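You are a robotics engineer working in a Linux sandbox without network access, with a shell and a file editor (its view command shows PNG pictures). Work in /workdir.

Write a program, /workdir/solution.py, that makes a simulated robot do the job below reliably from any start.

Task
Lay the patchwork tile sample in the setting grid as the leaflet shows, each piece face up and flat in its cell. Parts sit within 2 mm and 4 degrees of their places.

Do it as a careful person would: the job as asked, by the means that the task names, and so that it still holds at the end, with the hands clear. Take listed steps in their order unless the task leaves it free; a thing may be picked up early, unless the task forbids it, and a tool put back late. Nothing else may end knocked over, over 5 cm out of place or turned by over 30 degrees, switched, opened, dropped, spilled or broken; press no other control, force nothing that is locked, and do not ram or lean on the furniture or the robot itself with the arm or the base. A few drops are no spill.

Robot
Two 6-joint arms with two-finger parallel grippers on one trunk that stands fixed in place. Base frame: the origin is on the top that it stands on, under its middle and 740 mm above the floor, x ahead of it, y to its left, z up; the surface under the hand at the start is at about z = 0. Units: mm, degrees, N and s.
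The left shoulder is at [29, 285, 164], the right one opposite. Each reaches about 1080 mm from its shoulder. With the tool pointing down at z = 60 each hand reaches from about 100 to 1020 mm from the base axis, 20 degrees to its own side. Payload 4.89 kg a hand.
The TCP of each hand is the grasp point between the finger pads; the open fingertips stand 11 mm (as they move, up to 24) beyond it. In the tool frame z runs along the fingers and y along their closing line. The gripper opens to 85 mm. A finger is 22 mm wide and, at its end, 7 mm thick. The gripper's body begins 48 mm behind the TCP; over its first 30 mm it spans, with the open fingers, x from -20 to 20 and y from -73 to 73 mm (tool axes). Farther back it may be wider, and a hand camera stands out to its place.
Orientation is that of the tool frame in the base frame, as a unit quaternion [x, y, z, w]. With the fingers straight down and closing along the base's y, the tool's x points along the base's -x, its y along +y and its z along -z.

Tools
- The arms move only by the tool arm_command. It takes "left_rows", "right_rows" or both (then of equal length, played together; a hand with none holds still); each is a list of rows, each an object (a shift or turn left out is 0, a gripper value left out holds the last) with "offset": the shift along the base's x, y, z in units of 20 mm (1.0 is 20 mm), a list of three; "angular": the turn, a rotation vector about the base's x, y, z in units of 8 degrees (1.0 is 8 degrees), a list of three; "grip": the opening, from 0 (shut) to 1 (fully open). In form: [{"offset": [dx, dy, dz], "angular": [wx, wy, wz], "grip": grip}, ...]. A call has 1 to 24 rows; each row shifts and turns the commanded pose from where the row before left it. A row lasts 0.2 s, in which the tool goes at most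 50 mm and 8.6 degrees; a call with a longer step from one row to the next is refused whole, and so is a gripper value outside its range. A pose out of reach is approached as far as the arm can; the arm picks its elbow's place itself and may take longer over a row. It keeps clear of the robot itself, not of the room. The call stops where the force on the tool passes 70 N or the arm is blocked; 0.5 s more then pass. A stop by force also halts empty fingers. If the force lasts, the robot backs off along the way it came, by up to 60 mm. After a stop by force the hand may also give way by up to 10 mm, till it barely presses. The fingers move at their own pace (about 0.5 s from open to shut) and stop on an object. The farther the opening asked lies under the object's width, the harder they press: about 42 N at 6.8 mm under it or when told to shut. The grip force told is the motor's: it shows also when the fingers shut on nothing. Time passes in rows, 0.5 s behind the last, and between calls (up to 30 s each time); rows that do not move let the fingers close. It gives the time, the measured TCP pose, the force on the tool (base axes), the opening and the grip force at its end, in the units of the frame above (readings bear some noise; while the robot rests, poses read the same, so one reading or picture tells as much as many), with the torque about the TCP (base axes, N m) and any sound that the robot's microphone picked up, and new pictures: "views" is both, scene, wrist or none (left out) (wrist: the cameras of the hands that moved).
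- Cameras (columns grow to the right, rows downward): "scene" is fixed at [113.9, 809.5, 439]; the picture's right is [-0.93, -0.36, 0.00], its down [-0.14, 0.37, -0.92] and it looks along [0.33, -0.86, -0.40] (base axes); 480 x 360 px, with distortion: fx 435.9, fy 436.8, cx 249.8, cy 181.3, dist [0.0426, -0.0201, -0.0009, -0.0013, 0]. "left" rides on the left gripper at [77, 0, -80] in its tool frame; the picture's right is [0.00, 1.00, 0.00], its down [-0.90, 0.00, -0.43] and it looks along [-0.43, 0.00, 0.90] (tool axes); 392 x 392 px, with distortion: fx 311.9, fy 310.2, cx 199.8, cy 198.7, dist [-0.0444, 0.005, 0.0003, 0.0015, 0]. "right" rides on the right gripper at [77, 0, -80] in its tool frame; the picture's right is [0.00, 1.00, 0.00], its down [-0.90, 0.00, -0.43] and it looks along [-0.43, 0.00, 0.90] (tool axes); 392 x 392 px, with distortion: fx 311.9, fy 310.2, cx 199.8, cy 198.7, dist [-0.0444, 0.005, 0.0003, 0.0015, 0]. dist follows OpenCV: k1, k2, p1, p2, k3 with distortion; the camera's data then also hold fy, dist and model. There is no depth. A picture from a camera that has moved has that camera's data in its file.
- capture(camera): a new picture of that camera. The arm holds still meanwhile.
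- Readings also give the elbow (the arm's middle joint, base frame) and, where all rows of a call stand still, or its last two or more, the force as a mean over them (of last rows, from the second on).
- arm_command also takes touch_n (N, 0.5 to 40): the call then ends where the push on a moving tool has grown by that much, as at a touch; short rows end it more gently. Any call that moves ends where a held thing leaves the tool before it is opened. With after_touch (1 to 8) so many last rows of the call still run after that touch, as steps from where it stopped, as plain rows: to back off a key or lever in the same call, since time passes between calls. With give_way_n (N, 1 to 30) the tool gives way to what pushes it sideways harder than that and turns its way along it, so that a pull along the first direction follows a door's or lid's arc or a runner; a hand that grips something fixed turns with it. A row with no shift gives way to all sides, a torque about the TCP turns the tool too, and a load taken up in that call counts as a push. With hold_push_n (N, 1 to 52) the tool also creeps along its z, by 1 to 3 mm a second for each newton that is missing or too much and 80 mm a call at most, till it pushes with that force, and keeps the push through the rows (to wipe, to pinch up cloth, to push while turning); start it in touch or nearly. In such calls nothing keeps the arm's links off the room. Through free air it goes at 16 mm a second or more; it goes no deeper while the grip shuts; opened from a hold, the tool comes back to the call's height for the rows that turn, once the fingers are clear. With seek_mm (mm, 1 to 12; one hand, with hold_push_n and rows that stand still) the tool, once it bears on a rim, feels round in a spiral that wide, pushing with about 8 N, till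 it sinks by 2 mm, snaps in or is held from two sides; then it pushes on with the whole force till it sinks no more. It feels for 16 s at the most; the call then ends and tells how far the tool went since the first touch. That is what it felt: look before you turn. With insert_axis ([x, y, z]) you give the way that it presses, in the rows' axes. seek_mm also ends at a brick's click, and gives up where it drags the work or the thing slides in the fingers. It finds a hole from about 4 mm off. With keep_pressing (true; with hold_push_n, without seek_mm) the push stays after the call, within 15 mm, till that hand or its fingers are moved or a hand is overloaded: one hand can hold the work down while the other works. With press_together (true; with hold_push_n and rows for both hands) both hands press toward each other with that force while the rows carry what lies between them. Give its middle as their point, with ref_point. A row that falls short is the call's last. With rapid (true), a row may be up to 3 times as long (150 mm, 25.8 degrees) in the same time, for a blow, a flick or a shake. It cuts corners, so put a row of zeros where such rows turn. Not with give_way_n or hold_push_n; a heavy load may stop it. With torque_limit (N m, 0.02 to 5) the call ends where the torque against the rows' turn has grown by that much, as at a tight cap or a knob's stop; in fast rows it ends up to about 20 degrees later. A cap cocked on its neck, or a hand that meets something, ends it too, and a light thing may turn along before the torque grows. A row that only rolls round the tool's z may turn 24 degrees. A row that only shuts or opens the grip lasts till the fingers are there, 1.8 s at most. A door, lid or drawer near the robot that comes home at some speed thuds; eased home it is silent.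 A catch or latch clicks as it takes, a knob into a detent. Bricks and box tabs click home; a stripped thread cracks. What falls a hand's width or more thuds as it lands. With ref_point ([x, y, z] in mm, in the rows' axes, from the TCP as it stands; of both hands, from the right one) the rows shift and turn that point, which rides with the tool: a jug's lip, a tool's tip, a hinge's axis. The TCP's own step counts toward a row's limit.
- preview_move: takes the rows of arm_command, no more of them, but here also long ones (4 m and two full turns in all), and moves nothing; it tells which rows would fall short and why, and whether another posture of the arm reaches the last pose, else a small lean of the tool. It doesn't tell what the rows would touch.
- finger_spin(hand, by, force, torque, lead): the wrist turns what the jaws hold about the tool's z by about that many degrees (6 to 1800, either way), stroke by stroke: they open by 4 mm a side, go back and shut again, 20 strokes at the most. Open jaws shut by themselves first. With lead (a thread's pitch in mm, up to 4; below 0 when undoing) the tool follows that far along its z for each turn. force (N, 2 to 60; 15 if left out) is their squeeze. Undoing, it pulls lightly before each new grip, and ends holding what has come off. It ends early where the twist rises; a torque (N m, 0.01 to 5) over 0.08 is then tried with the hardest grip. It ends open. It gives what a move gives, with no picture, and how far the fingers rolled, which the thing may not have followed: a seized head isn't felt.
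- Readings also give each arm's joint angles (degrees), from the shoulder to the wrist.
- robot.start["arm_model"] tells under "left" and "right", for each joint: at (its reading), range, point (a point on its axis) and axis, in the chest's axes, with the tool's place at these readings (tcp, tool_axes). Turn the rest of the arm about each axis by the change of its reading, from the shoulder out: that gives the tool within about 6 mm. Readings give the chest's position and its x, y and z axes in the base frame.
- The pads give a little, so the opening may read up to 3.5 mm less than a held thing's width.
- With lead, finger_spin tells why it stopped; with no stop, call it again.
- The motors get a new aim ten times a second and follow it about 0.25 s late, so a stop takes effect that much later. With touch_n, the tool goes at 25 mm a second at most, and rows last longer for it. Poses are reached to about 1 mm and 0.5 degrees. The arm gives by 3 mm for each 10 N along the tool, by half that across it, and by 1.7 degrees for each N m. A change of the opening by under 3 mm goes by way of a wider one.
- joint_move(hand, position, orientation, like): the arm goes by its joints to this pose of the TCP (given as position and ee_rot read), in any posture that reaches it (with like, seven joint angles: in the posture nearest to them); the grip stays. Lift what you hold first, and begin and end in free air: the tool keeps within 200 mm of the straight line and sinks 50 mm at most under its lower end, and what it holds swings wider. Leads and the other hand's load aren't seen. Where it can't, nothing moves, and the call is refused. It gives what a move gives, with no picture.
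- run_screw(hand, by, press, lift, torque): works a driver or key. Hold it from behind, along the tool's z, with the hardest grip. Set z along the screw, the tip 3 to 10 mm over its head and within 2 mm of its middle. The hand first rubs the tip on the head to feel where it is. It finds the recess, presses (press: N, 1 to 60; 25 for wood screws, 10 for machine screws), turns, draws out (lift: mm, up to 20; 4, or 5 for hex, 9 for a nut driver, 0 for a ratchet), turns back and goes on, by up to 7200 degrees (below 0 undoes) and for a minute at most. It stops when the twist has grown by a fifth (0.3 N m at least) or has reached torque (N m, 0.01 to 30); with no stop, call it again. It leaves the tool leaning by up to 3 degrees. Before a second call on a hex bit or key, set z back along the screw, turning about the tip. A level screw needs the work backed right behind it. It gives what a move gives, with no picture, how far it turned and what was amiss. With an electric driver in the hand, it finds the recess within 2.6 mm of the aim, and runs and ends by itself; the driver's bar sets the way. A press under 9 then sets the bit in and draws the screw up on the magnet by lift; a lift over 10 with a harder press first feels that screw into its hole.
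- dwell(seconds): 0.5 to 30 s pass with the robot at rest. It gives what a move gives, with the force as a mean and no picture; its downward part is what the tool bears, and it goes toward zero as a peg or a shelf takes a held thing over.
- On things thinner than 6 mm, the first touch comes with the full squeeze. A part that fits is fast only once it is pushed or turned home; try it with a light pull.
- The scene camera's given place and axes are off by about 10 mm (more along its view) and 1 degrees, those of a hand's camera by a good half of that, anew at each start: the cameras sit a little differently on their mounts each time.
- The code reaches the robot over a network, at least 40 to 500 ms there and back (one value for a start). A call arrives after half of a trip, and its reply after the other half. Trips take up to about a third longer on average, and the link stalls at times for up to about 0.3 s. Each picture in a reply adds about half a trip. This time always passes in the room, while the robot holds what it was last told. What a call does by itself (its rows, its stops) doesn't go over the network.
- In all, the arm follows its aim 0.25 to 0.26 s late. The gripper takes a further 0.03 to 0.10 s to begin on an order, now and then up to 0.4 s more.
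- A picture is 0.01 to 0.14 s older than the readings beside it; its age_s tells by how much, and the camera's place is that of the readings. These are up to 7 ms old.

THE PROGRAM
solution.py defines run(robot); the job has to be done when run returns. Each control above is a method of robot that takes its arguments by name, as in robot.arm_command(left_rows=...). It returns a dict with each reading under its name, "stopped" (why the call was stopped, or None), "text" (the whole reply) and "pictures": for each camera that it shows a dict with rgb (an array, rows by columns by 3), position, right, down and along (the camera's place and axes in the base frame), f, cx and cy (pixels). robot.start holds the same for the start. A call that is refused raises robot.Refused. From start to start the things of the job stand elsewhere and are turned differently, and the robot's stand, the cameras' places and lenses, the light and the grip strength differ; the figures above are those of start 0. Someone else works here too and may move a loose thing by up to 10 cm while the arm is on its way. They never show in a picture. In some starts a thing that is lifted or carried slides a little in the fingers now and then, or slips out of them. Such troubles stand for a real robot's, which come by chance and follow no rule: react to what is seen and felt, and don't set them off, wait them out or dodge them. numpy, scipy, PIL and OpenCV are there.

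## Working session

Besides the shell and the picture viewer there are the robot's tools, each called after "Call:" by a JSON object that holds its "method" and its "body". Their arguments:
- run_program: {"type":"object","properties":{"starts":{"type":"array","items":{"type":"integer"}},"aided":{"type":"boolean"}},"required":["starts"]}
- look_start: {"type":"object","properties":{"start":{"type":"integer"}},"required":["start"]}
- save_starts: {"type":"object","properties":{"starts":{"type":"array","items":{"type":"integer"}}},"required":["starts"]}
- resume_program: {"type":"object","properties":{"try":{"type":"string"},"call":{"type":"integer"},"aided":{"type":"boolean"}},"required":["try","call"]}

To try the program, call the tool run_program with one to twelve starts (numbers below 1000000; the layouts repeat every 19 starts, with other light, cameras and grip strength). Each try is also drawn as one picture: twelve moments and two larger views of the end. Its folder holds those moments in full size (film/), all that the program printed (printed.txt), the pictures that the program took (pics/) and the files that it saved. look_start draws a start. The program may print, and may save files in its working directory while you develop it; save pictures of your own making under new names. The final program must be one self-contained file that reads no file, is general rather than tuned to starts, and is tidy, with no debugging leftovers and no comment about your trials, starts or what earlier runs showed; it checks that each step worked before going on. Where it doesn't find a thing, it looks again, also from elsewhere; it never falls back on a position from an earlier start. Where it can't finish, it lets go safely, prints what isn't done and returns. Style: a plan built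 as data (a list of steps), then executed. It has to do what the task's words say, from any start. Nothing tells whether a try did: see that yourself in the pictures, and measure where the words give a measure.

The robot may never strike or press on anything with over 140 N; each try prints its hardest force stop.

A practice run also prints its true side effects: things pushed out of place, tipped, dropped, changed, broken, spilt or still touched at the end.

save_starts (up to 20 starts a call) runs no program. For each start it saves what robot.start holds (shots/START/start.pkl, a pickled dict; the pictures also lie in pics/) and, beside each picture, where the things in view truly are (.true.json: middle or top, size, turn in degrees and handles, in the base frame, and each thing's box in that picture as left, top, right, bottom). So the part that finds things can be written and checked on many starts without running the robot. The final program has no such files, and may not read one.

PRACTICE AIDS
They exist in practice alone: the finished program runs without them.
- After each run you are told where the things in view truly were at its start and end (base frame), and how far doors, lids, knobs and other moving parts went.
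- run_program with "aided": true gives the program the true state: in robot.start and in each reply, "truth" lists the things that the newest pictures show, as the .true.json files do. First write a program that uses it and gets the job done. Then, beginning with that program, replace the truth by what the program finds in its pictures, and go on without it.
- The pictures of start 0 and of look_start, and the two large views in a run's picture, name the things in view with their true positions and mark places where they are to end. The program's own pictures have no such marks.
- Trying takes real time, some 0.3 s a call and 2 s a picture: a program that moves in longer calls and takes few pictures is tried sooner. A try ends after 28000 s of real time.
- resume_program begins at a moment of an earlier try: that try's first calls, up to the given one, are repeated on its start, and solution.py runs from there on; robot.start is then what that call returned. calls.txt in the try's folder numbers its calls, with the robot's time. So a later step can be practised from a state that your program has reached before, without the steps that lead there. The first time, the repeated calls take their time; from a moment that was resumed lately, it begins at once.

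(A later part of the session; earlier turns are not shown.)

View /workdir/tmp/a.png

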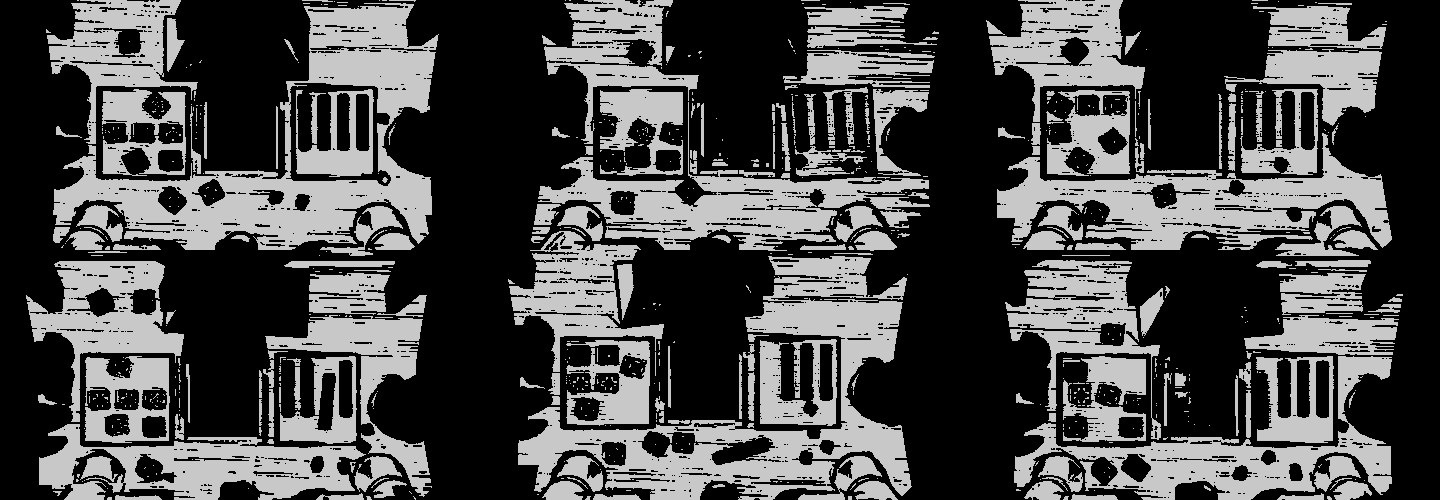

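```bash
cd /workdir && wc -l src/*.py && cat src/a_base.py
```

```text
  157 src/a2_find.py
  369 src/a_base.py
   98 src/b_arm.py
  159 src/c_bench.py
  370 src/d_job.py
 1153 total
"""Lays the patchwork tile sample in the setting grid, in the order of the leaflet.

Lengths are in mm and angles in degrees, in the base frame. The pose of a box is
[x, y, z, yaw, pitch, roll] of the middle of its top face.
"""
from collections import namedtuple
from dataclasses import dataclass, field

import cv2
import numpy as np
from scipy.optimize import least_squares
from scipy.spatial.transform import Rotation

# The leaflet's steps. A cell is the middle of a piece's place in the grid, x away from the robot and y to its
# left; turn is the direction of a strip's length.
Step = namedtuple('Step', 'place kind cell turn')
PLAN = [
    Step('far row, left', 'star', (54, 54), 0),
    Step('far row, middle', 'flower', (54, 0), 0),
    Step('far row, right', 'diamond', (54, -54), 0),
    Step('middle row, left', 'diamond', (0, 54), 0),
    Step('centre', 'scroll', (0, 0), 0),
    Step('middle row, right', 'wheel', (0, -54), 0),
    Step('near row, left', 'flower', (-54, 54), 0),
    Step('near row, middle', 'wheel', (-54, 0), 0),
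    Step('near row, right', 'star', (-54, -54), 0),
    Step('far border', 'strip', (95, 0), 90),
    Step('left border', 'strip', (0, 95), 0),
    Step('right border', 'strip', (0, -95), 0),
    Step('near border', 'strip', (-95, 0), 90),
    Step('far left corner', 'corner', (95, 95), 0),
    Step('far right corner', 'corner', (95, -95), 0),
    Step('near left corner', 'corner', (-95, 95), 0),
    Step('near right corner', 'corner', (-95, -95), 0),
]

# Grey levels of one eighth of each tile's face, whose pattern has the symmetry of a square.
PATTERNS = {
    'star': '445535899997322368999971148999987127999986269999766999865998753765412120011126',
    'flower': '778999986447458898667783458668899236589999355777893255557378864887556788875210',
    'diamond': '566887202789678861037898985004888973016888631378874468886788865887558656557789',
    'scroll': '864432367764422123677423221246434342122258653213694345458555535233212110120422',
    'wheel': '223259975456002798643330376443333243334577234689984789986888864557864787665322',
}
THICKNESS = 14.0
SIZES = {**dict.fromkeys(PATTERNS, (50.0, 50.0)), 'strip': (158.0, 24.0), 'corner': (24.0, 24.0)}
TRAY_FLOOR, GRID_FLOOR, GRID_TOP = 6.0, 18.0, 23.0
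GRID_INNER, GRID_OUTER = 108.0, 125.0
LAID_TOP = GRID_FLOOR + THICKNESS
LEAFLET_WIDTH, LEAFLET_HEIGHT, LEAFLET_DEPTH, LEAFLET_SLANT = 420.0, 265.0, 195.0, np.radians(27)

UP = np.array([0.0, 0.0, 1.0])
TOOL_DOWN = np.diag([-1.0, 1.0, -1.0])
CAMERA_SLANT = 25.5
CAMERA_IN_TOOL = np.array([77.0, 0.0, -80.0])
CAMERA_AXES = Rotation.from_euler('YZ', [-CAMERA_SLANT, 90], degrees=True).as_matrix()
FULL_OPENING = 85.0
WRIST_LENGTH, WRIST_OFFSET = 242.0, 134.0
# Balls (x, y, z, radius) in the tool frame that enclose the hand, its camera and the wrist.
HAND = np.array([(0, 42, 0, 20), (0, -42, 0, 20), (0, 50, -45, 25), (0, -50, -45, 25), (0, 0, -80, 45),
                 (0, 0, -130, 47), (0, 0, -185, 48), (0, 0, -242, 60), (77, 0, -92, 32)], float)
# The rail on the wall: its distance behind the middle of the grid, its height and its radius.
RAIL = (384.0, 235.0, 10.0)
TRAVEL_HEIGHT = 75.0


class Setback(Exception):
    """A move or a check did not work out; the step may be tried again."""


# ------------------------------------------------------------------ geometry

def axes_of(angles):
    return Rotation.from_euler('ZYX', angles, degrees=True).as_matrix()


def angles_of(axes):
    return Rotation.from_matrix(axes).as_euler('ZYX', degrees=True)


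def turn_z(yaw):
    cos, sin = np.cos(np.radians(yaw)), np.sin(np.radians(yaw))
    return np.array([[cos, -sin, 0.0], [sin, cos, 0.0], [0.0, 0.0, 1.0]])


def tool_axes(yaw, lean=0.0, roll=0.0):
    """Fingers down, turned by yaw; a lean above 0 points them back, under the camera."""
    return axes_of([yaw, lean, roll]) @ TOOL_DOWN


def wrap(angle, period=360.0):
    return (angle + period / 2) % period - period / 2


def finger_reach(opening):
    """How far the fingertips stand beyond the TCP."""
    return np.interp(opening, [0, 24, 40, 50, 60, 70, 85], [23.8, 23.9, 22.5, 21.1, 19.2, 16.5, 10.8])


def lattice(xs, ys):
    x, y = np.meshgrid(xs, ys, indexing='ij')
    return np.stack([x, y, 0 * x], -1)


def search(score, start, spread, rounds, count=140):
    """Cross-entropy search for the vector near start that scores best."""
    random = np.random.default_rng(0)
    mean, cover = np.zeros(len(start)), np.eye(len(start))
    for _ in range(rounds):
        trials = random.multivariate_normal(mean, cover, count)
        elite = trials[np.argsort(-score(start + trials * spread))[:count // 7]]
        mean, cover = elite.mean(0), 0.75 * np.cov(elite.T) + 0.25 * cover
    best = start + mean * spread
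    return best, float(score(best[None])[0])


# ------------------------------------------------------------------ pictures

def sample(image, uv):
    flat = np.asarray(uv, np.float32).reshape(-1, 2)
    count = len(flat)
    flat = np.resize(flat, (-(-count // 1024), 1024, 2))
    out = cv2.remap(image, flat, None, cv2.INTER_LINEAR, borderMode=cv2.BORDER_CONSTANT)
    return out.reshape((-1,) + image.shape[2:])[:count].reshape(uv.shape[:-1] + image.shape[2:])


class View:
    """A picture of a hand camera; mount holds the shift and turn that correct its given pose."""

    def __init__(self, picture, mount, opening=FULL_OPENING, wood=None):
        self.picture, self.opening, self.wood = picture, opening, wood
        self.rgb = np.asarray(picture['rgb'], np.float32)
        given = np.array([picture['right'], picture['down'], picture['along']]).T
        self.tool_axes = Rotation.from_matrix(given).as_matrix() @ CAMERA_AXES.T
        self.tool_place = np.array(picture['position'], float) - self.tool_axes @ CAMERA_IN_TOOL
        self.cache = {}
        self.set_mount(mount)
        self.mask_fingers()

    def set_mount(self, mount):
        self.place = self.tool_place + self.tool_axes @ (CAMERA_IN_TOOL + mount[:3])
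        self.axes = self.tool_axes @ Rotation.from_rotvec(mount[3:], degrees=True).as_matrix() @ CAMERA_AXES

    def mask_fingers(self):
        self.valid = np.zeros(self.rgb.shape[:2], np.float32)
        self.valid[2:-2, 2:-2] = 1
        half, tip = self.opening / 2, finger_reach(self.opening) + 1
        outline = [(half - 1, tip), (half + 9, tip), (half + 20, tip - 30), (half + 20, -30), (half - 1, -30)]
        for side in (-1, 1):
            points = np.array([(x, side * y, z) for x in (-12, 12) for y, z in outline])
            uv = self.project(points @ self.tool_axes.T + self.tool_place)
            cv2.fillConvexPoly(self.valid, cv2.convexHull(np.int32(uv)), 0)

    def project(self, points):
        local = np.float32(points - self.place) @ np.float32(self.axes)
        depth = np.maximum(local[..., 2], 1.0)
        x, y = np.clip(local[..., 0] / depth, -1.5, 1.5), np.clip(local[..., 1] / depth, -1.5, 1.5)
        lens = self.picture
        k1, k2, p1, p2, k3 = map(float, lens.get('dist', np.zeros(5)))
        r = x * x + y * y
        gain = 1 + r * (k1 + r * (k2 + r * k3))
        return np.stack([lens['f'] * (x * gain + 2 * p1 * x * y + p2 * (r + 2 * x * x)) + lens['cx'],
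                         lens.get('fy', lens['f']) * (y * gain + p1 * (r + 2 * y * y) + 2 * p2 * x * y)
                         + lens['cy']], -1)

    def sees(self, points):
        return sample(self.valid, self.project(points)) > 0.99

    def pixels_per_mm(self, point):
        return self.picture['f'] / np.linalg.norm(point - self.place)

    def footprint(self, z):
        """Where the line of sight meets the level z, and how far off that is."""
        distance = (z - self.place[2]) / self.axes[2, 2]
        return self.place + self.axes[:, 2] * distance, distance

    def smooth(self, blur):
        blur = max(0.5, round(blur * 4) / 4)
        if blur not in self.cache:
            self.cache[blur] = cv2.GaussianBlur(self.rgb, (0, 0), blur)
        return self.cache[blur]

    def tints(self, blur):
        """Blueness and greenness, which shadows hardly change."""
        return np.log(self.smooth(blur) + 12) @ np.float32([[-1, -0.5], [0, 1], [1, -0.5]])

    def slopes(self, blur):
        """Gradients of relative brightness and of the tints, to the right and downward."""
        if ('slopes', blur) not in self.cache:
            grey, level = self.smooth(blur).mean(2), self.smooth(8).mean(2) + 30
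            tints = 2.5 * self.tints(blur + 0.25)
            self.cache['slopes', blur] = [np.dstack([1.7 * cv2.Sobel(grey, cv2.CV_32F, k, 1 - k) / level,
                                                     cv2.Sobel(tints, cv2.CV_32F, k, 1 - k)]) for k in (1, 0)]
        return self.cache['slopes', blur]

    def edge_strength(self, lines, blur):
        """Mean contrast across each line of points (..., n, 3), and the share of it that is in view."""
        uv = self.project(lines)
        run = uv[..., -1:, :] - uv[..., :1, :]
        run = (run / (np.linalg.norm(run, axis=-1, keepdims=True) + 1e-6)).astype(np.float32)
        right, down = (sample(slope, uv) for slope in self.slopes(blur))
        across = right * run[..., 1:] - down * run[..., :1]
        along = right * run[..., :1] + down * run[..., 1:]
        contrast = np.sqrt(np.einsum('...i,...i', across, across)) - 0.7 * np.sqrt(np.einsum('...i,...i', along, along))
        seen = sample(self.valid, uv)
        return (np.sqrt(np.maximum(contrast, 0)) * seen).sum(-1) / (seen.sum(-1) + 1), seen.mean(-1)


# ------------------------------------------------------------------ pieces

def face_of(digits):
    quarter = np.zeros((12, 12), np.float32)
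    quarter[np.triu_indices(12)] = list(map(int, digits))
    face = np.pad(np.maximum(quarter, quarter.T), (0, 12), mode='symmetric')
    return (face - face.mean()) / face.std()


FACES = {kind: face_of(digits) for kind, digits in PATTERNS.items()}
FACE_STEP = 2.0
FACE_POINTS = lattice(*[(np.arange(24) - 11.5) * FACE_STEP] * 2)


def placed(points, poses):
    """The points of a body at each of the poses: (poses, ..., 3)."""
    moved = points.reshape(-1, 3) @ axes_of(poses[:, 3:]).transpose(0, 2, 1) + poses[:, None, :3]
    return moved.reshape((len(poses),) + points.shape)


def top_outline(size):
    """The edges of a box's top face as lines of points in its own frame, long ones in several parts."""
    lines = []
    for axis in (0, 1):
        parts = 4 if size[axis] > 100 else 1
        for part in np.split(np.linspace(-1, 1, 10 * parts) * (size[axis] / 2 - 1.5), parts):
            for sign in (-1, 1):
                lines.append(np.zeros((10, 3)))
                lines[-1][:, axis], lines[-1][:, 1 - axis] = part, sign * size[1 - axis] / 2
    return np.array(lines)


def visible_edges(view, size, pose):
    """The top edges of a box and those bottom edges that the view tells apart from them, with their weights."""
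    top = top_outline(size)
    eye = (view.place - pose[:3]) @ axes_of(pose[3:])
    lengthwise = top[:, 0, 1] == top[:, -1, 1]
    across = np.where(lengthwise, top[:, 0, 1], top[:, 0, 0])
    beyond = np.where(lengthwise, eye[1], eye[0]) * np.sign(across) - np.abs(across)
    parting = THICKNESS * beyond / np.linalg.norm(eye) * view.pixels_per_mm(pose[:3])
    weights = np.where(lengthwise & (size[0] > 100), 0.5, 1.0)
    weights = np.r_[weights, 0.5 * weights * np.clip(parting / 3 - 0.6, 0, 1)]
    return np.vstack([top, top - THICKNESS * UP])[weights > 0], weights[weights > 0]


def face_match(view, kind, poses, blur=1.0):
    """Correlation of a tile's pattern with what the view shows at each pose."""
    uv = view.project(placed(FACE_POINTS.reshape(-1, 3), poses))
    grey = sample(view.smooth(blur * view.pixels_per_mm(poses[0, :3]))[..., 1], uv)
    seen = sample(view.valid, uv)
    grey = (grey - (grey * seen).sum(1, keepdims=True) / (seen.sum(1, keepdims=True) + 1e-3)) * seen
    face = FACES[kind].ravel()
    return grey @ face / np.sqrt((grey * grey).sum(1) * (seen @ face ** 2) + 1e4)


def box_score(views, kind, around, blur):
    """A function that tells how well poses close to the given one explain the views."""
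    edges = []
    for view in views:
        lines, weights = visible_edges(view, SIZES[kind], around)
        weights = weights * np.clip(2 * view.sees(placed(lines, around[None])[0]).mean(1) - 0.5, 0, 1)
        edges.append((lines, weights / (weights.sum() + 1e-3)))

    def score(poses):
        total = 0
        for view, (lines, weights) in zip(views, edges):
            total = total + np.log(1 + 5 * view.edge_strength(placed(lines, poses), blur)[0]) @ weights
            if kind in FACES:
                total = total + 3 * face_match(view, kind, poses, max(1.0, 0.6 * blur))
        return total / len(views)
    return score


def fit_box(views, kind, start, spread, rounds=8):
    """The pose at which the views show a piece, within about spread of start along its own axes, and its score."""
    steps = np.diag(np.array(spread, float))
    steps[:3, :3] = steps[:3, :3] @ turn_z(start[3]).T
    shift = np.zeros(6)
    for blur, width in ((2.0, 1.0), (0.8, 0.35)):
        likeness = box_score(views, kind, start + shift @ steps, blur)
        shift, score = search(lambda trials: likeness(start + trials @ steps) - 0.008 * (trials ** 2).sum(1),
                              shift, width, rounds)
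    return start + shift @ steps, score


# ------------------------------------------------------------------ grid

def find_grid(view):
    """Rough place (score, x, y, yaw) of the grey floor within its brown frame."""
    centre, distance = view.footprint(GRID_FLOOR)
    step, best = 2.5, (0.0, 0.0, 0.0, 0.0)
    ticks = step * np.arange(-round(distance * 0.7 / step), round(distance * 0.7 / step) + 1)
    greyness = np.log(view.rgb + 12) @ np.float32([-1, -0.5, 2])
    for yaw in np.arange(-44, 45, 2.0):
        points = lattice(ticks, ticks) @ turn_z(yaw).T + centre
        image, seen = sample(greyness, view.project(points)), view.sees(points).astype(np.float32)
        lines = []
        for axis in (0, 1):
            rise = np.roll(image, -2, axis) - np.roll(image, 2, axis)
            rise = np.clip(rise, -0.8, 0.8) * np.roll(seen, -2, axis) * np.roll(seen, 2, axis)
            lines.append(cv2.GaussianBlur(cv2.blur(rise, (1, 81) if axis else (81, 1)), (0, 0), 1))
        for half in round(GRID_INNER / step) + np.arange(-3, 4):
            sides = [sign * np.roll(lines[axis], sign * half, axis) for axis in (0, 1) for sign in (-1, 1)]
            score = (np.mean(sides, 0) + np.min(sides, 0)) / 2
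            peak = np.unravel_index(score.argmax(), score.shape)
            best = max(best, (score[peak], points[peak][0], points[peak][1], yaw))
    return best


def floor_rim(grid):
    """Points along the line where the grid's floor meets its frame, and the outward direction at each."""
    along = np.linspace(-104, 104, 53)
    along = along[np.abs(np.abs(along) - 81) > 4]
    turns = [turn_z(grid[2] + 90 * k) for k in range(4)]
    points = np.vstack([lattice([GRID_INNER], along)[0] @ turn.T for turn in turns])
    return points + [grid[0], grid[1], GRID_FLOOR], np.repeat([turn[:, 0] for turn in turns], len(along), 0)


def trace_rim(view, grid, reach):
    """Which points of the floor's rim the view shows, their pixels and the rim's normal there."""
    points, outward = floor_rim(grid)
    uv = view.project(points)
    run = view.project(points + np.cross(outward, UP)) - uv
    run /= np.linalg.norm(run, axis=1, keepdims=True) + 1e-9
    normal = run[:, ::-1] * [-1, 1]
    normal *= np.sign(((view.project(points + outward) - uv) * normal).sum(1, keepdims=True))
    offsets = np.arange(-reach, reach + 0.1, 0.5)
    probes = uv[:, None] + offsets[:, None] * normal[:, None]
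    blue = view.smooth(0.75)[..., 2]
    fall = np.mean([sample(blue, probes + (k * run - normal / 2)[:, None])
                    - sample(blue, probes + (k * run + normal / 2)[:, None]) for k in (-1.3, 0, 1.3)], 0)
    peak = fall[:, 1:-1].argmax(1) + 1
    before, top, after = (fall[np.arange(len(peak)), peak + k] for k in (-1, 0, 1))
    offset = offsets[peak] + 0.25 * (before - after) / np.minimum(before - 2 * top + after, -1e-6)
    inside = ((view.place - points) * outward).sum(1) < 0
    found = inside & (sample(view.valid, probes).min(1) > 0.99) & (top > 4) & (top >= np.maximum(before, after))
    return found, (uv + offset[:, None] * normal)[found], normal[found]


def adjust(views, mount, grid, reaches):
    """Fits the camera's mount and the grid's place to the floor's rim; also gives the median miss in pixels."""
    def misses(x):
        points = floor_rim(x[6:])[0]
        parts = [x[:3] / 30, x[3:6] / 3]
        for view, (found, uv, normal) in zip(views, traces):
            view.set_mount(x[:6])
            parts.append(((view.project(points[found]) - uv) * normal).sum(1))
        return np.concatenate(parts)

    def slopes(x):
        return np.transpose([(misses(x + step) - misses(x - step)) / 0.1 for step in 0.05 * np.eye(9)])

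    x = np.r_[mount, grid]
    for reach in reaches:
        traces = [trace_rim(view, x[6:], reach) for view in views]
        x = least_squares(misses, x, slopes, loss='soft_l1', f_scale=0.3, ftol=1e-4).x
        left = np.abs(misses(x))
        for view in views:
            view.mask_fingers()
    return x[:6], x[6:], np.median(left) if len(left) > 60 * len(views) else np.inf
```

```bash
cd /workdir && cat src/a2_find.py && cat dev/t_bare.py dev/build.sh dev/footer.py
```

```text
# ------------------------------------------------------------------ finding things

def level_image(view, z, yaw, step, image):
    """The picture laid onto the level z: its points (rows along yaw), their values and which are in view."""
    centre, distance = view.footprint(z)
    count = round(min(distance, 420) * 0.95 / step)
    points = lattice(*[step * np.arange(-count, count + 1)] * 2) @ turn_z(yaw).T + centre
    uv = view.project(points)
    return points, sample(image, uv), (sample(view.valid, uv) > 0.99).astype(np.uint8)


def peaks(score, points, least):
    found = (score == cv2.dilate(score, np.ones((7, 7)))) & (score > least)
    return zip(score[found], points[found])


def tile_hints(view, z):
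    """Places (score, kind, pose) where the view resembles a tile's pattern."""
    blur = 0.5 * FACE_STEP * view.picture['f'] / view.footprint(z)[1]
    for yaw in np.arange(0, 90, 7.5):
        points, grey, _ = level_image(view, z, yaw, FACE_STEP, view.smooth(blur)[..., 1])
        middles = (points[11:-12, 11:-12] + points[12:-11, 12:-11]) / 2
        for kind, face in FACES.items():
            match = cv2.matchTemplate(grey, face, cv2.TM_CCOEFF_NORMED)
            for score, point in peaks(match, middles, 0.58 if kind == 'star' else 0.45):
                if view.sees(point):
                    yield score, kind, np.r_[point, yaw, 0, 0]


def outline_hints(view, z):
    """Places (score, kind, pose) where the view shows the outline of a strip or a corner piece."""
    step = 1.5
    colour = np.log(view.smooth(0.6 * step * view.picture['f'] / view.footprint(z)[1]) + 12)
    for yaw in np.arange(0, 90, 3.0):
        points, image, seen = level_image(view, z, yaw, step, colour)
        seen = cv2.erode(seen, np.ones((3, 3)))
        edges = [np.linalg.norm(cv2.Sobel(image, cv2.CV_32F, k, 1 - k, scale=1 / 8), axis=2) for k in (0, 1)]
        edges = [np.sqrt(np.maximum(edges[k] - 0.5 * edges[1 - k], 0)) * seen for k in (0, 1)]
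        shapes = [('strip', 0), ('strip', 90)] + ([('corner', 0)] if yaw % 9 == 0 else [])
        for kind, turn in shapes:
            span = np.array(SIZES[kind][::-1] if turn else SIZES[kind]) / step
            sides = []
            for axis in (0, 1):
                run = int(span[1 - axis] / 2) * 2 - 1
                line = cv2.blur(edges[axis], (1, run) if axis else (run, 1))
                sides += [np.roll(line, sign * round(span[axis] / 2), axis) for sign in (-1, 1)]
            score = (np.mean(sides, 0) + np.min(sides, 0)) / 2
            for value, point in peaks(score, points, 0.19):
                yield value, kind, np.r_[point, yaw + turn, 0, 0]


def gap_to_box(points, size, pose):
    """Level distance of points from a box's outline; below 0 inside it."""
    local = np.abs((points[..., :2] - pose[:2]) @ turn_z(pose[3])[:2, :2]) - np.array(size) / 2
    return np.linalg.norm(np.maximum(local, 0), axis=-1) + np.minimum(local.max(-1), 0)


def certainty(view, kind, pose):
    """How clearly the view shows a piece of this kind at the pose; above 1 it counts as seen."""
    size = np.array(SIZES[kind])
    inside = placed(lattice(*[np.linspace(-1, 1, int(s / 4)) * (s / 2 - 4) for s in size]), pose[None])[0]
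    if view.sees(inside).mean() < 0.6:
        return 0.0
    if kind in FACES:
        return face_match(view, kind, pose[None])[0] / (0.62 if kind == 'scroll' else 0.72)
    strength, seen = view.edge_strength(placed(top_outline(size), pose[None])[0], 0.8)
    if np.sum(seen < 0.5) > len(seen) // 3:
        return 0.0
    strength = strength[seen >= 0.5]
    uv = view.project(inside[view.sees(inside)])
    rough = np.percentile(sum((sample(slope, uv) ** 2).sum(-1) for slope in view.slopes(0.8)), 60) ** 0.25
    colours = sample(view.smooth(1), uv)
    blueness = np.log((colours[:, 2] + 12) / (colours[:, 0] + 12)) - view.wood[0]
    if kind == 'strip':
        tint = 0.5 + np.percentile(blueness, 2) / 0.3
    else:
        glare = np.median(colours[:, 0]) / min(1.05 * np.median(view.rgb[::8, ::8, 0]), 215)
        tint = max(1 - np.median(blueness) / 0.1, 1 + 5 * (glare - 1))
    return min(strength.min() / 0.38, strength.mean() / 0.65, 0.75 * strength.mean() / rough, tint)


def measure(views, kind, start, play=2.0):
    """The pose of a piece near start: level, unless a tilt explains the views clearly better."""
    turn = 0.5 * play if kind == 'strip' else 1.5 * play
    level, plain = fit_box(views, kind, start * [1, 1, 1, 1, 0, 0], [play, play, 3, turn, 0, 0])
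    tilts = [3, 10] if kind == 'strip' else [12, 12]
    tilted, score = fit_box(views, kind, np.r_[level[:4], start[4:]], [play, play, 3, turn, *tilts], rounds=14)
    return tilted if score > plain + 0.08 else level


def overlap(kind, pose, other_kind, other_pose):
    """Whether the middle of one piece lies on the other."""
    return min(gap_to_box(pose, SIZES[other_kind], other_pose), gap_to_box(other_pose, SIZES[kind], pose)) < 4


def find_pieces(view, z, kinds, possible):
    """The pieces (kind, pose, certainty) in view with their tops near z, at places that are possible."""
    hints = []
    if any(kind in FACES for kind in kinds):
        hints += tile_hints(view, z)
    if 'strip' in kinds or 'corner' in kinds:
        hints += outline_hints(view, z)
    found, tried = [], []
    for _, kind, pose in sorted(hints, key=lambda hint: -hint[0])[:1500]:
        if (kind not in kinds or any(kind == k and np.hypot(*(pose - p)[:2]) < 9 for k, p in tried)
                or not possible(pose) or any(overlap(kind, pose, k, p) for k, p, _ in found)):
            continue
        if certainty(view, kind, pose) > 0.45:
            tried.append((kind, pose))
            pose = fit_box([view], kind, pose, [1.5, 1.5, 3, 1 if kind == 'strip' else 3, 0, 0], rounds=5)[0]
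            if 0.8 < certainty(view, kind, pose) < 1.1:
                pose = measure([view], kind, pose)
            if certainty(view, kind, pose) > 1:
                found.append((kind, pose, certainty(view, kind, pose)))
    return found


def bare_wood(view, points):
    """Which points on the table the view shows well, and which of those are plain, empty wood."""
    rays = view.place - points
    shown = view.sees(points) & (np.linalg.norm(rays[..., :2], axis=-1) < rays[..., 2])
    contrast = sum((slope ** 2).sum(-1) for slope in view.slopes(0.8)) ** 0.25
    foreign = np.linalg.norm((view.tints(1.5) - view.wood) * [1, 2.5], axis=-1)
    marks = cv2.dilate(np.maximum(contrast / 0.75, foreign / 0.3).astype(np.float32), np.ones((3, 3)))
    return shown, sample(marks, view.project(points)) < 1


def leaflet_points(leaflets, along, up):
    """Points on the leaflet's sheet for each place (x, y, yaw) of the middle of its lower edge."""
    local = np.stack([up * np.sin(LEAFLET_SLANT), along, up * np.cos(LEAFLET_SLANT)], -1)
    poses = np.zeros((len(leaflets), 6))
    poses[:, [0, 1, 3]] = leaflets
    return placed(local, poses)


def find_leaflet(views, grid):
    """Place (x, y, yaw) of the leaflet's lower edge, by its white margin against the wood, and a score."""
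    half, rise = LEAFLET_WIDTH / 2, np.linspace(10, 110, 8)
    along = np.r_[np.linspace(-1, 1, 16) * (half - 15), np.full(8, -half), np.full(8, half)]
    up = np.r_[np.zeros(16), rise, rise]
    inward_along, inward_up = np.r_[np.zeros(16), np.ones(8), -np.ones(8)], np.r_[np.ones(16), np.zeros(16)]
    tints = [view.tints(1.5)[..., 0] for view in views]

    def score(leaflets, reach=3.0):
        total, count = 0, 0
        pair = [leaflet_points(leaflets, along + k * inward_along, up + 2 * k * inward_up) for k in (reach, -reach)]
        for view, tint in zip(views, tints):
            uv = view.project(np.array(pair))
            seen = sample(view.valid, uv).min(0)
            total, count = total + np.clip(np.subtract(*sample(tint, uv)), -0.3, 0.3) * seen, count + seen
        return (total / (count + 0.3)).mean(1)

    trials = np.array([(x, y, yaw) for x in range(130, 280, 8) for y in range(-150, 151, 12)
                       for yaw in range(-18, 19, 3)]) + [grid[0], grid[1], 0]
    return search(score, trials[score(trials, 7.0).argmax()], np.array([4, 8, 1.5]), 8)

import sys;sys.path.insert(0,'dev')
from t_find import *
from mont import mont
exec(open('src/b_arm.py').read());exec(open('src/c_bench.py').read())
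ims=[]
for s in (0,3,6,9,12,15):
    L,V,g=prep(s); B=Bench()
    for k,v in enumerate(V):
        if k%4==0: wood=np.median(np.concatenate([u.tints(1.5)[::4,::4][u.valid[::4,::4]>0] for u in V[k:k+4]]),0)
        v.wood=wood
        shown,bare=bare_wood(v,B.floor); B.bare[shown]=bare[shown]
    ims.append(B.bare[::-1,::-1].astype(np.uint8)*200)
mont(ims,3,'tmp/a.png')
print(adjust([View(l['pic'],np.zeros(6)) for l in L if l['tag']=='cal' and l['cam']=='left'],np.zeros(6),g+[4,3,1],(18,8,3)))
#!/bin/bash
cd /workdir; cat src/a_base.py src/a2_find.py src/b_arm.py src/c_bench.py src/d_job.py > solution.py
[ "$1" = dev ] && cat dev/footer.py >> solution.py
python3 -m py_compile solution.py && wc -l solution.py


# ======== dev instrumentation
import pickle, time, traceback, builtins
np.set_printoptions(precision=1,suppress=True,linewidth=220)
LOG=[]; TXT=[]
def say(*a): TXT.append(' '.join(map(str,a)))
def print(*a): say('!!',*a); builtins.print(*a)
def _wrap(cls,name,after):
    f=getattr(cls,name)
    def g(self,*a,**k):
        r=f(self,*a,**k); after(self,r,*a,**k); return r
    setattr(cls,name,g)
def _look(self,v):
    v.n=len(LOG); LOG.append(dict(cam=self.name,pic=v.picture,mount=self.mount.copy(),wood=self.wood,opening=self.opening,pose=self.pose.copy(),tag=[f.name for f in traceback.extract_stack()[-5:-2]]))
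_wrap(Arm,'look',_look)
def _play(self,r,poses,opening=None,**k):
    if not r and 'touch_n' not in k: say('  astray',self.name,poses[-1],self.pose,self.stopped)
_wrap(Arm,'play',_play)
_wrap(Job,'calibrate',lambda s,r:say('cal',s.arm.name,s.arm.mount,s.arm.bias,np.round(s.bench.grid,2).tolist()))
_wrap(Job,'survey',lambda s,r:(say('leaflet',s.bench.leaflet,len(s.bench.loose),[(p.kind,*map(int,p.pose[:4]),round(float(p.certainty),1)) for p in s.bench.loose]),LOG.append(dict(tag=['bare'],bare=s.bench.bare.copy()))))
_wrap(Job,'choose_grip',lambda s,r,p:say(' grip',p.kind,s.arm.name,r[0].pose,'open',round(r[0].opening),'sq',r[0].square,'cost',round(r[0].cost,1),'legs',len(r[2])))
_wrap(Job,'take',lambda s,r,p:say(' took',p.pose,round(float(p.certainty),2),'w',s.arm.opening))
_wrap(Job,'set_down',lambda s,r:say(' set down',s.bench.loose[-1].pose))
_wrap(Job,'height_in_cell',lambda s,r,c:say(' height',round(r,2)))
_wrap(Job,'lay',lambda s,r,st:say('LAID',st.place,'t',round(time.time()-T0)))
_cert=certainty
def certainty(view,kind,pose):
    r=_cert(view,kind,pose); who=traceback.extract_stack(limit=2)[0].name
    if who in('confirm','put_in','seat'):
        say('   ',who,'pic',view.n,pose,round(float(r),2),*(('inhand',(pose[:3]-view.tool_place)@view.tool_axes) if who=='put_in' else ()))
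        LOG[view.n]['fit']=(kind,pose.copy(),who)
    return r
_run=run
def run(robot):
    global T0
    T0=time.time()
    try: _run(robot)
    finally:
        pickle.dump(LOG,open('log.pkl','wb')); open('trace.txt','w').write('\n'.join(TXT)+'\n')
```

```bash
cd /workdir && cat src/b_arm.py src/c_bench.py
```

```text
# ------------------------------------------------------------------ arms

def raised(pose, height):
    return pose + np.r_[0, 0, height, 0, 0, 0]


def camera_at(place, yaw, lean):
    """The tool pose that puts its camera at this place."""
    return np.r_[place - tool_axes(yaw, lean) @ CAMERA_IN_TOOL, yaw, lean, 0]


def along(poses, stride, swing, ticks=None):
    """Poses on the straight legs through the given ones, at most stride and swing apart."""
    legs = np.diff(poses, axis=0)
    lengths = np.maximum(np.linalg.norm(legs[:, :3], axis=1) / stride, np.abs(legs[:, 3:]).sum(1) / swing)
    counts = np.maximum(1, np.ceil(lengths)).astype(int)
    return np.vstack([start + np.outer(np.arange(1, count + 1) / count, leg)
                      for start, leg, count in zip(poses, legs, counts)])


class Arm:
    """One arm. A tool pose is [x, y, z, yaw, lean, roll]; aim is the pose last commanded."""

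    def __init__(self, robot, name):
        self.robot, self.name = robot, name
        self.side = 1 if name == 'left' else -1
        self.base = np.array(robot.start['arm_model'][name]['point'][0][:2])
        self.mount, self.bias, self.wood = np.zeros(6), np.zeros(3), None
        self.aim = np.zeros(6)
        self.read(robot.start)
        self.aim = self.pose.copy()

    def read(self, reply):
        axes = Rotation.from_quat(reply[self.name + '_ee_rot']).as_matrix()
        self.pose = np.r_[reply[self.name + '_position'], angles_of(axes @ TOOL_DOWN)]
        self.pose[3] = self.aim[3] + wrap(self.pose[3] - self.aim[3])
        self.opening = reply[self.name + '_grip_width']
        self.stopped = reply.get('stopped')

    def rows(self, poses, opening=None):
        poses = np.vstack([self.aim, poses])
        turns = Rotation.from_euler('ZYX', poses[:, 3:], degrees=True)
        grip = {} if opening is None else {'grip': float(np.clip(opening / FULL_OPENING, 0, 1))}
        return [{'offset': (shift / 20).tolist(), 'angular': (turn / 8).tolist(), **grip} for shift, turn
                in zip(np.diff(poses[:, :3], axis=0), (turns[1:] * turns[:-1].inv()).as_rotvec(degrees=True))]

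    def play(self, poses, opening=None, **options):
        """Runs through the poses, one a row; tells whether the tool got to the last of them."""
        for first in range(0, len(poses), 24):
            part = poses[first:first + 24]
            reply = self.robot.arm_command(**{self.name + '_rows': self.rows(part, opening)}, **options)
            self.aim[3] = (self.aim[3] + part[-1, 3]) / 2
            self.read(reply)
            miss = self.pose - part[-1]
            if self.stopped or np.linalg.norm(miss[:3]) > 8 or np.abs(miss[3:]).max() > 2:
                self.aim = self.pose.copy()
                return False
            self.aim = part[-1] + 0.25 * miss
        return True

    def go(self, *poses, opening=None, **options):
        """Moves along straight legs through the poses, easing into the last one."""
        path = np.vstack([self.aim, along(np.vstack([self.aim, *poses]), 40, 8)])
        tail = path[-2] + np.outer([0.45, 0.73, 0.89, 0.97, 1], path[-1] - path[-2])
        return self.play(np.vstack([path[1:-1], tail]), opening, **options)

    def settle(self, pose, within, tries=8):
        """Nudges the tool until it reads within a little of the pose."""
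        for _ in range(tries):
            miss = pose - self.pose
            if np.linalg.norm(miss[:3]) < within or not self.play(self.aim + np.outer([0.3, 0.5, 0.6], miss)):
                break

    def touch_down(self, depth):
        """Lowers the tool by up to depth; tells whether it met something on the way."""
        return not self.play(along(np.array([self.aim, raised(self.aim, -depth)]), 1.5, 8), touch_n=2.5)

    def grip(self, opening):
        self.play(self.aim[None].copy(), opening)

    def reaches(self, poses):
        rows = self.rows(along(np.vstack([self.aim, poses]), 150, 60))
        return len(rows) <= 24 and 'every row is in reach' in self.robot.preview_move(
            **{self.name + '_rows': rows})['text']

    def twist(self, pose):
        """How far the last joint is turned at a tool pose; infinite where the wrist is too near the arm's base."""
        wrist = (pose[:3] - WRIST_LENGTH * tool_axes(*pose[3:])[:, 2])[:2] - self.base
        if np.linalg.norm(wrist) < 240:
            return np.inf
        heading = np.arctan2(wrist[1], wrist[0]) + self.side * np.arcsin(WRIST_OFFSET / np.linalg.norm(wrist))
        return abs(pose[3] - np.degrees(heading))

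    def look(self):
        picture = self.robot.capture(camera=self.name)['pictures'][self.name]
        return View({**picture, 'position': picture['position'] + self.bias}, self.mount, self.opening, self.wood)


# ------------------------------------------------------------------ what lies on the bench

@dataclass(eq=False)
class Piece:
    kind: str
    pose: np.ndarray
    certainty: float
    urgent: bool = False
    failed: list = field(default_factory=list)

    @property
    def size(self):
        return SIZES[self.kind]

    @property
    def period(self):
        return 180 if self.kind == 'strip' else 90

    @property
    def tilt(self):
        return np.hypot(*self.pose[4:])


@dataclass
class Grip:
    """A tool pose at a piece. A square grip holds its top edge squarely and is fit for laying it."""
    pose: np.ndarray
    opening: float
    square: bool
    cost: float

    @property
    def near(self):
        return raised(self.pose, 30)

    @property
    def far(self):
        return self.near - np.r_[70 * tool_axes(*self.pose[3:])[:, 2], 0, 0, 0]


def lowest_tip(opening, lean):
    """How far below the TCP the lowest corner of a fingertip is."""
    return finger_reach(opening) * np.cos(np.radians(lean)) + 10 * abs(np.sin(np.radians(lean)))


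class Bench:
    """The grid, the leaflet, the pieces and the free room between them."""
    CELL = 3.0

    def __init__(self):
        self.grid = self.leaflet = None
        self.loose, self.laid = [], []
        self.floor = lattice(np.arange(0, 750, self.CELL), np.arange(-720, 720, self.CELL)) + TRAY_FLOOR * UP
        self.bare = np.zeros(self.floor.shape[:2], bool)

    def cell(self, step):
        middle = self.grid[:2] + turn_z(self.grid[2])[:2, :2] @ step.cell
        return np.r_[middle, LAID_TOP, self.grid[2] + step.turn, 0, 0]

    def gap_to_grid(self, points):
        return gap_to_box(points, (2 * GRID_OUTER,) * 2, np.r_[self.grid[:2], 0, self.grid[2]])

    def gap_to_leaflet(self, points):
        """Distance of points from the wedge that the leaflet and its stand fill."""
        u, v, z = np.moveaxis((points - np.r_[self.leaflet[:2], 0]) @ turn_z(self.leaflet[2]), -1, 0)
        front = z * np.sin(LEAFLET_SLANT) - u * np.cos(LEAFLET_SLANT)
        profile = np.maximum(front, np.maximum(z - LEAFLET_HEIGHT, u - LEAFLET_DEPTH))
        return np.hypot(np.maximum(profile, 0), np.maximum(np.abs(v) - LEAFLET_WIDTH / 2, 0))

    def clearance(self, poses):
        """The least room between the hand and the leaflet or the rail over these tool poses."""
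        balls = placed(HAND[:, :3] @ TOOL_DOWN, np.atleast_2d(poses))
        gaps = np.hypot(balls[..., 0] - self.grid[0] - RAIL[0], balls[..., 2] - RAIL[1]) - RAIL[2]
        if self.leaflet is not None:
            gaps = np.minimum(gaps, self.gap_to_leaflet(balls))
        return (gaps - HAND[:, 3]).min()

    def observe(self, view, kinds=tuple(SIZES), z=17.0, on_grid=False):
        """Adds the pieces that the view shows to those known, and gives them."""
        def possible(pose):
            rays = view.place + np.outer(np.linspace(0, 1, 16), pose[:3] - view.place)
            return (self.gap_to_leaflet(rays).min() > 0 and (on_grid or self.gap_to_grid(pose) > 0)
                    and not any(np.hypot(*(pose - laid.pose)[:2]) < 6 for laid in self.laid))

        shown, bare = bare_wood(view, self.floor)
        self.bare[shown] = bare[shown]
        seen = []
        for kind, pose, sure in find_pieces(view, z, kinds, possible):
            rivals = [old for old in self.loose if overlap(kind, pose, old.kind, old.pose)]
            better = [old for old in rivals if old.certainty > sure + (old.kind == kind) * 0.15]
            if not better:
                self.loose = [old for old in self.loose if old not in rivals]
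                self.loose.append(Piece(kind, pose, sure, any(old.urgent for old in rivals)))
            seen.append(better[0] if better else self.loose[-1])
        return seen

    def grip(self, piece, yaw, lean, shift=0.0):
        """The grip on a piece at this yaw and lean, shifted along the piece."""
        width, skew = piece.size[1], np.radians(abs(wrap(yaw - piece.pose[3], piece.period)))
        square = skew < 0.01 and lean <= 10 and shift == 0 and piece.tilt < 5
        depth = 5 + 0.12 * lean if square else 10.5
        spot = piece.pose[:3] + shift * axes_of(piece.pose[3:])[:, 0]
        pad = tool_axes(yaw, lean) @ [-min(8, lean / 4), 0, finger_reach(width) - 3]
        pose = np.r_[spot[:2] - pad[:2], max(spot[2] - depth, 3) + lowest_tip(width, lean), yaw, lean, 0]
        span = width * np.cos(skew) + min(piece.size[0], 50) * np.sin(skew)
        others = [p for p in self.loose + self.laid if p is not piece and p.pose[2] > spot[2] - depth - 1]
        for slack in (13, 7):
            opening = min(span + slack, FULL_OPENING)
            tips = lattice(np.linspace(-12, 12 + 14 * np.tan(np.radians(lean)), 5),
                           np.outer([-1, 1], [opening / 2, opening / 2 + 9]).ravel()) @ turn_z(yaw).T + spot
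            room = min([gap_to_box(tips, p.size, p.pose).min() for p in others]
                       + [self.gap_to_grid(tips).min() if spot[2] - depth < GRID_TOP else np.inf])
            if room > 3:
                break
        cost = 10 * (not square) + lean / 8 + np.degrees(skew) / 6 + abs(shift) / 15 + 4 * np.clip(3 - room, 0, 10)
        return Grip(pose, opening, square, cost)

    def grips(self, piece, arm):
        """The grips on a piece that may be in reach of the arm, the best first."""
        found = []
        for turn in range(-270, 271, 15):
            yaw = wrap(piece.pose[3], 180) + turn
            if piece.kind == 'strip' and abs(wrap(turn, 180)) > 15:
                continue
            for shift in (0, -35, 35) if piece.kind == 'strip' else (0,):
                for lean in range(0, 61, 10):
                    grip = self.grip(piece, yaw, lean, shift)
                    twist, room = arm.twist(grip.pose), self.clearance([grip.pose, grip.near, grip.far])
                    if twist < 160 and room > 4:
                        grip.cost += twist / 60 + max(0, 25 - room) / 4
                        grip.cost += sum(12 * (abs(wrap(yaw - y, 180)) < 20) + 4 * (lean == l) for y, l in piece.failed)
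                        found.append((grip, shift))
        return sorted(found, key=lambda item: item[0].cost)

    def free_spots(self, piece, arm):
        """Level poses for a piece on bare wood within easy reach of the arm, the best first."""
        free = self.bare & (self.gap_to_grid(self.floor) > 5) & (self.gap_to_leaflet(self.floor) > 60)
        for other in self.loose:
            if other is not piece:
                free &= gap_to_box(self.floor, other.size, other.pose) > 8
        room = cv2.distanceTransform(free.astype(np.uint8), cv2.DIST_L2, 5) * self.CELL
        spots = self.floor[::3, ::3].reshape(-1, 3)
        radius = np.linalg.norm(spots[:, :2] - arm.base, axis=1)
        spots = spots[(radius > 270) & (radius < 650) & (spots[:, 0] > 140) & (spots[:, 0] < self.grid[0] + 260)]
        spine = np.linspace(-0.5, 0.5, 9) * (piece.size[0] - piece.size[1])
        found = []
        for yaw in range(0, 180, 15) if piece.kind == 'strip' else (0,):
            points = spots[:, None] + np.outer(spine, turn_z(yaw)[:, 0]) - self.floor[0, 0]
            spare = sample(room, points[..., [1, 0]] / self.CELL).min(1) - 0.71 * piece.size[1]
            costs = (np.linalg.norm(spots[:, :2] - arm.pose[:2], axis=1) / 40 + np.maximum(0, 14 - spare)
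                     + 3 * np.maximum(0, 3 - spare) + 4 * (spots[:, 0] > self.grid[0] + 130))
            found += [(costs[k], np.r_[spots[k, :2], THICKNESS, yaw, 0, 0]) for k in np.argsort(costs)[:150]]
        best = []
        for _, pose in sorted(found, key=lambda item: item[0]):
            if all(np.linalg.norm((pose - other)[:4]) > 25 for other in best):
                best.append(pose)
        return best[:12]
```

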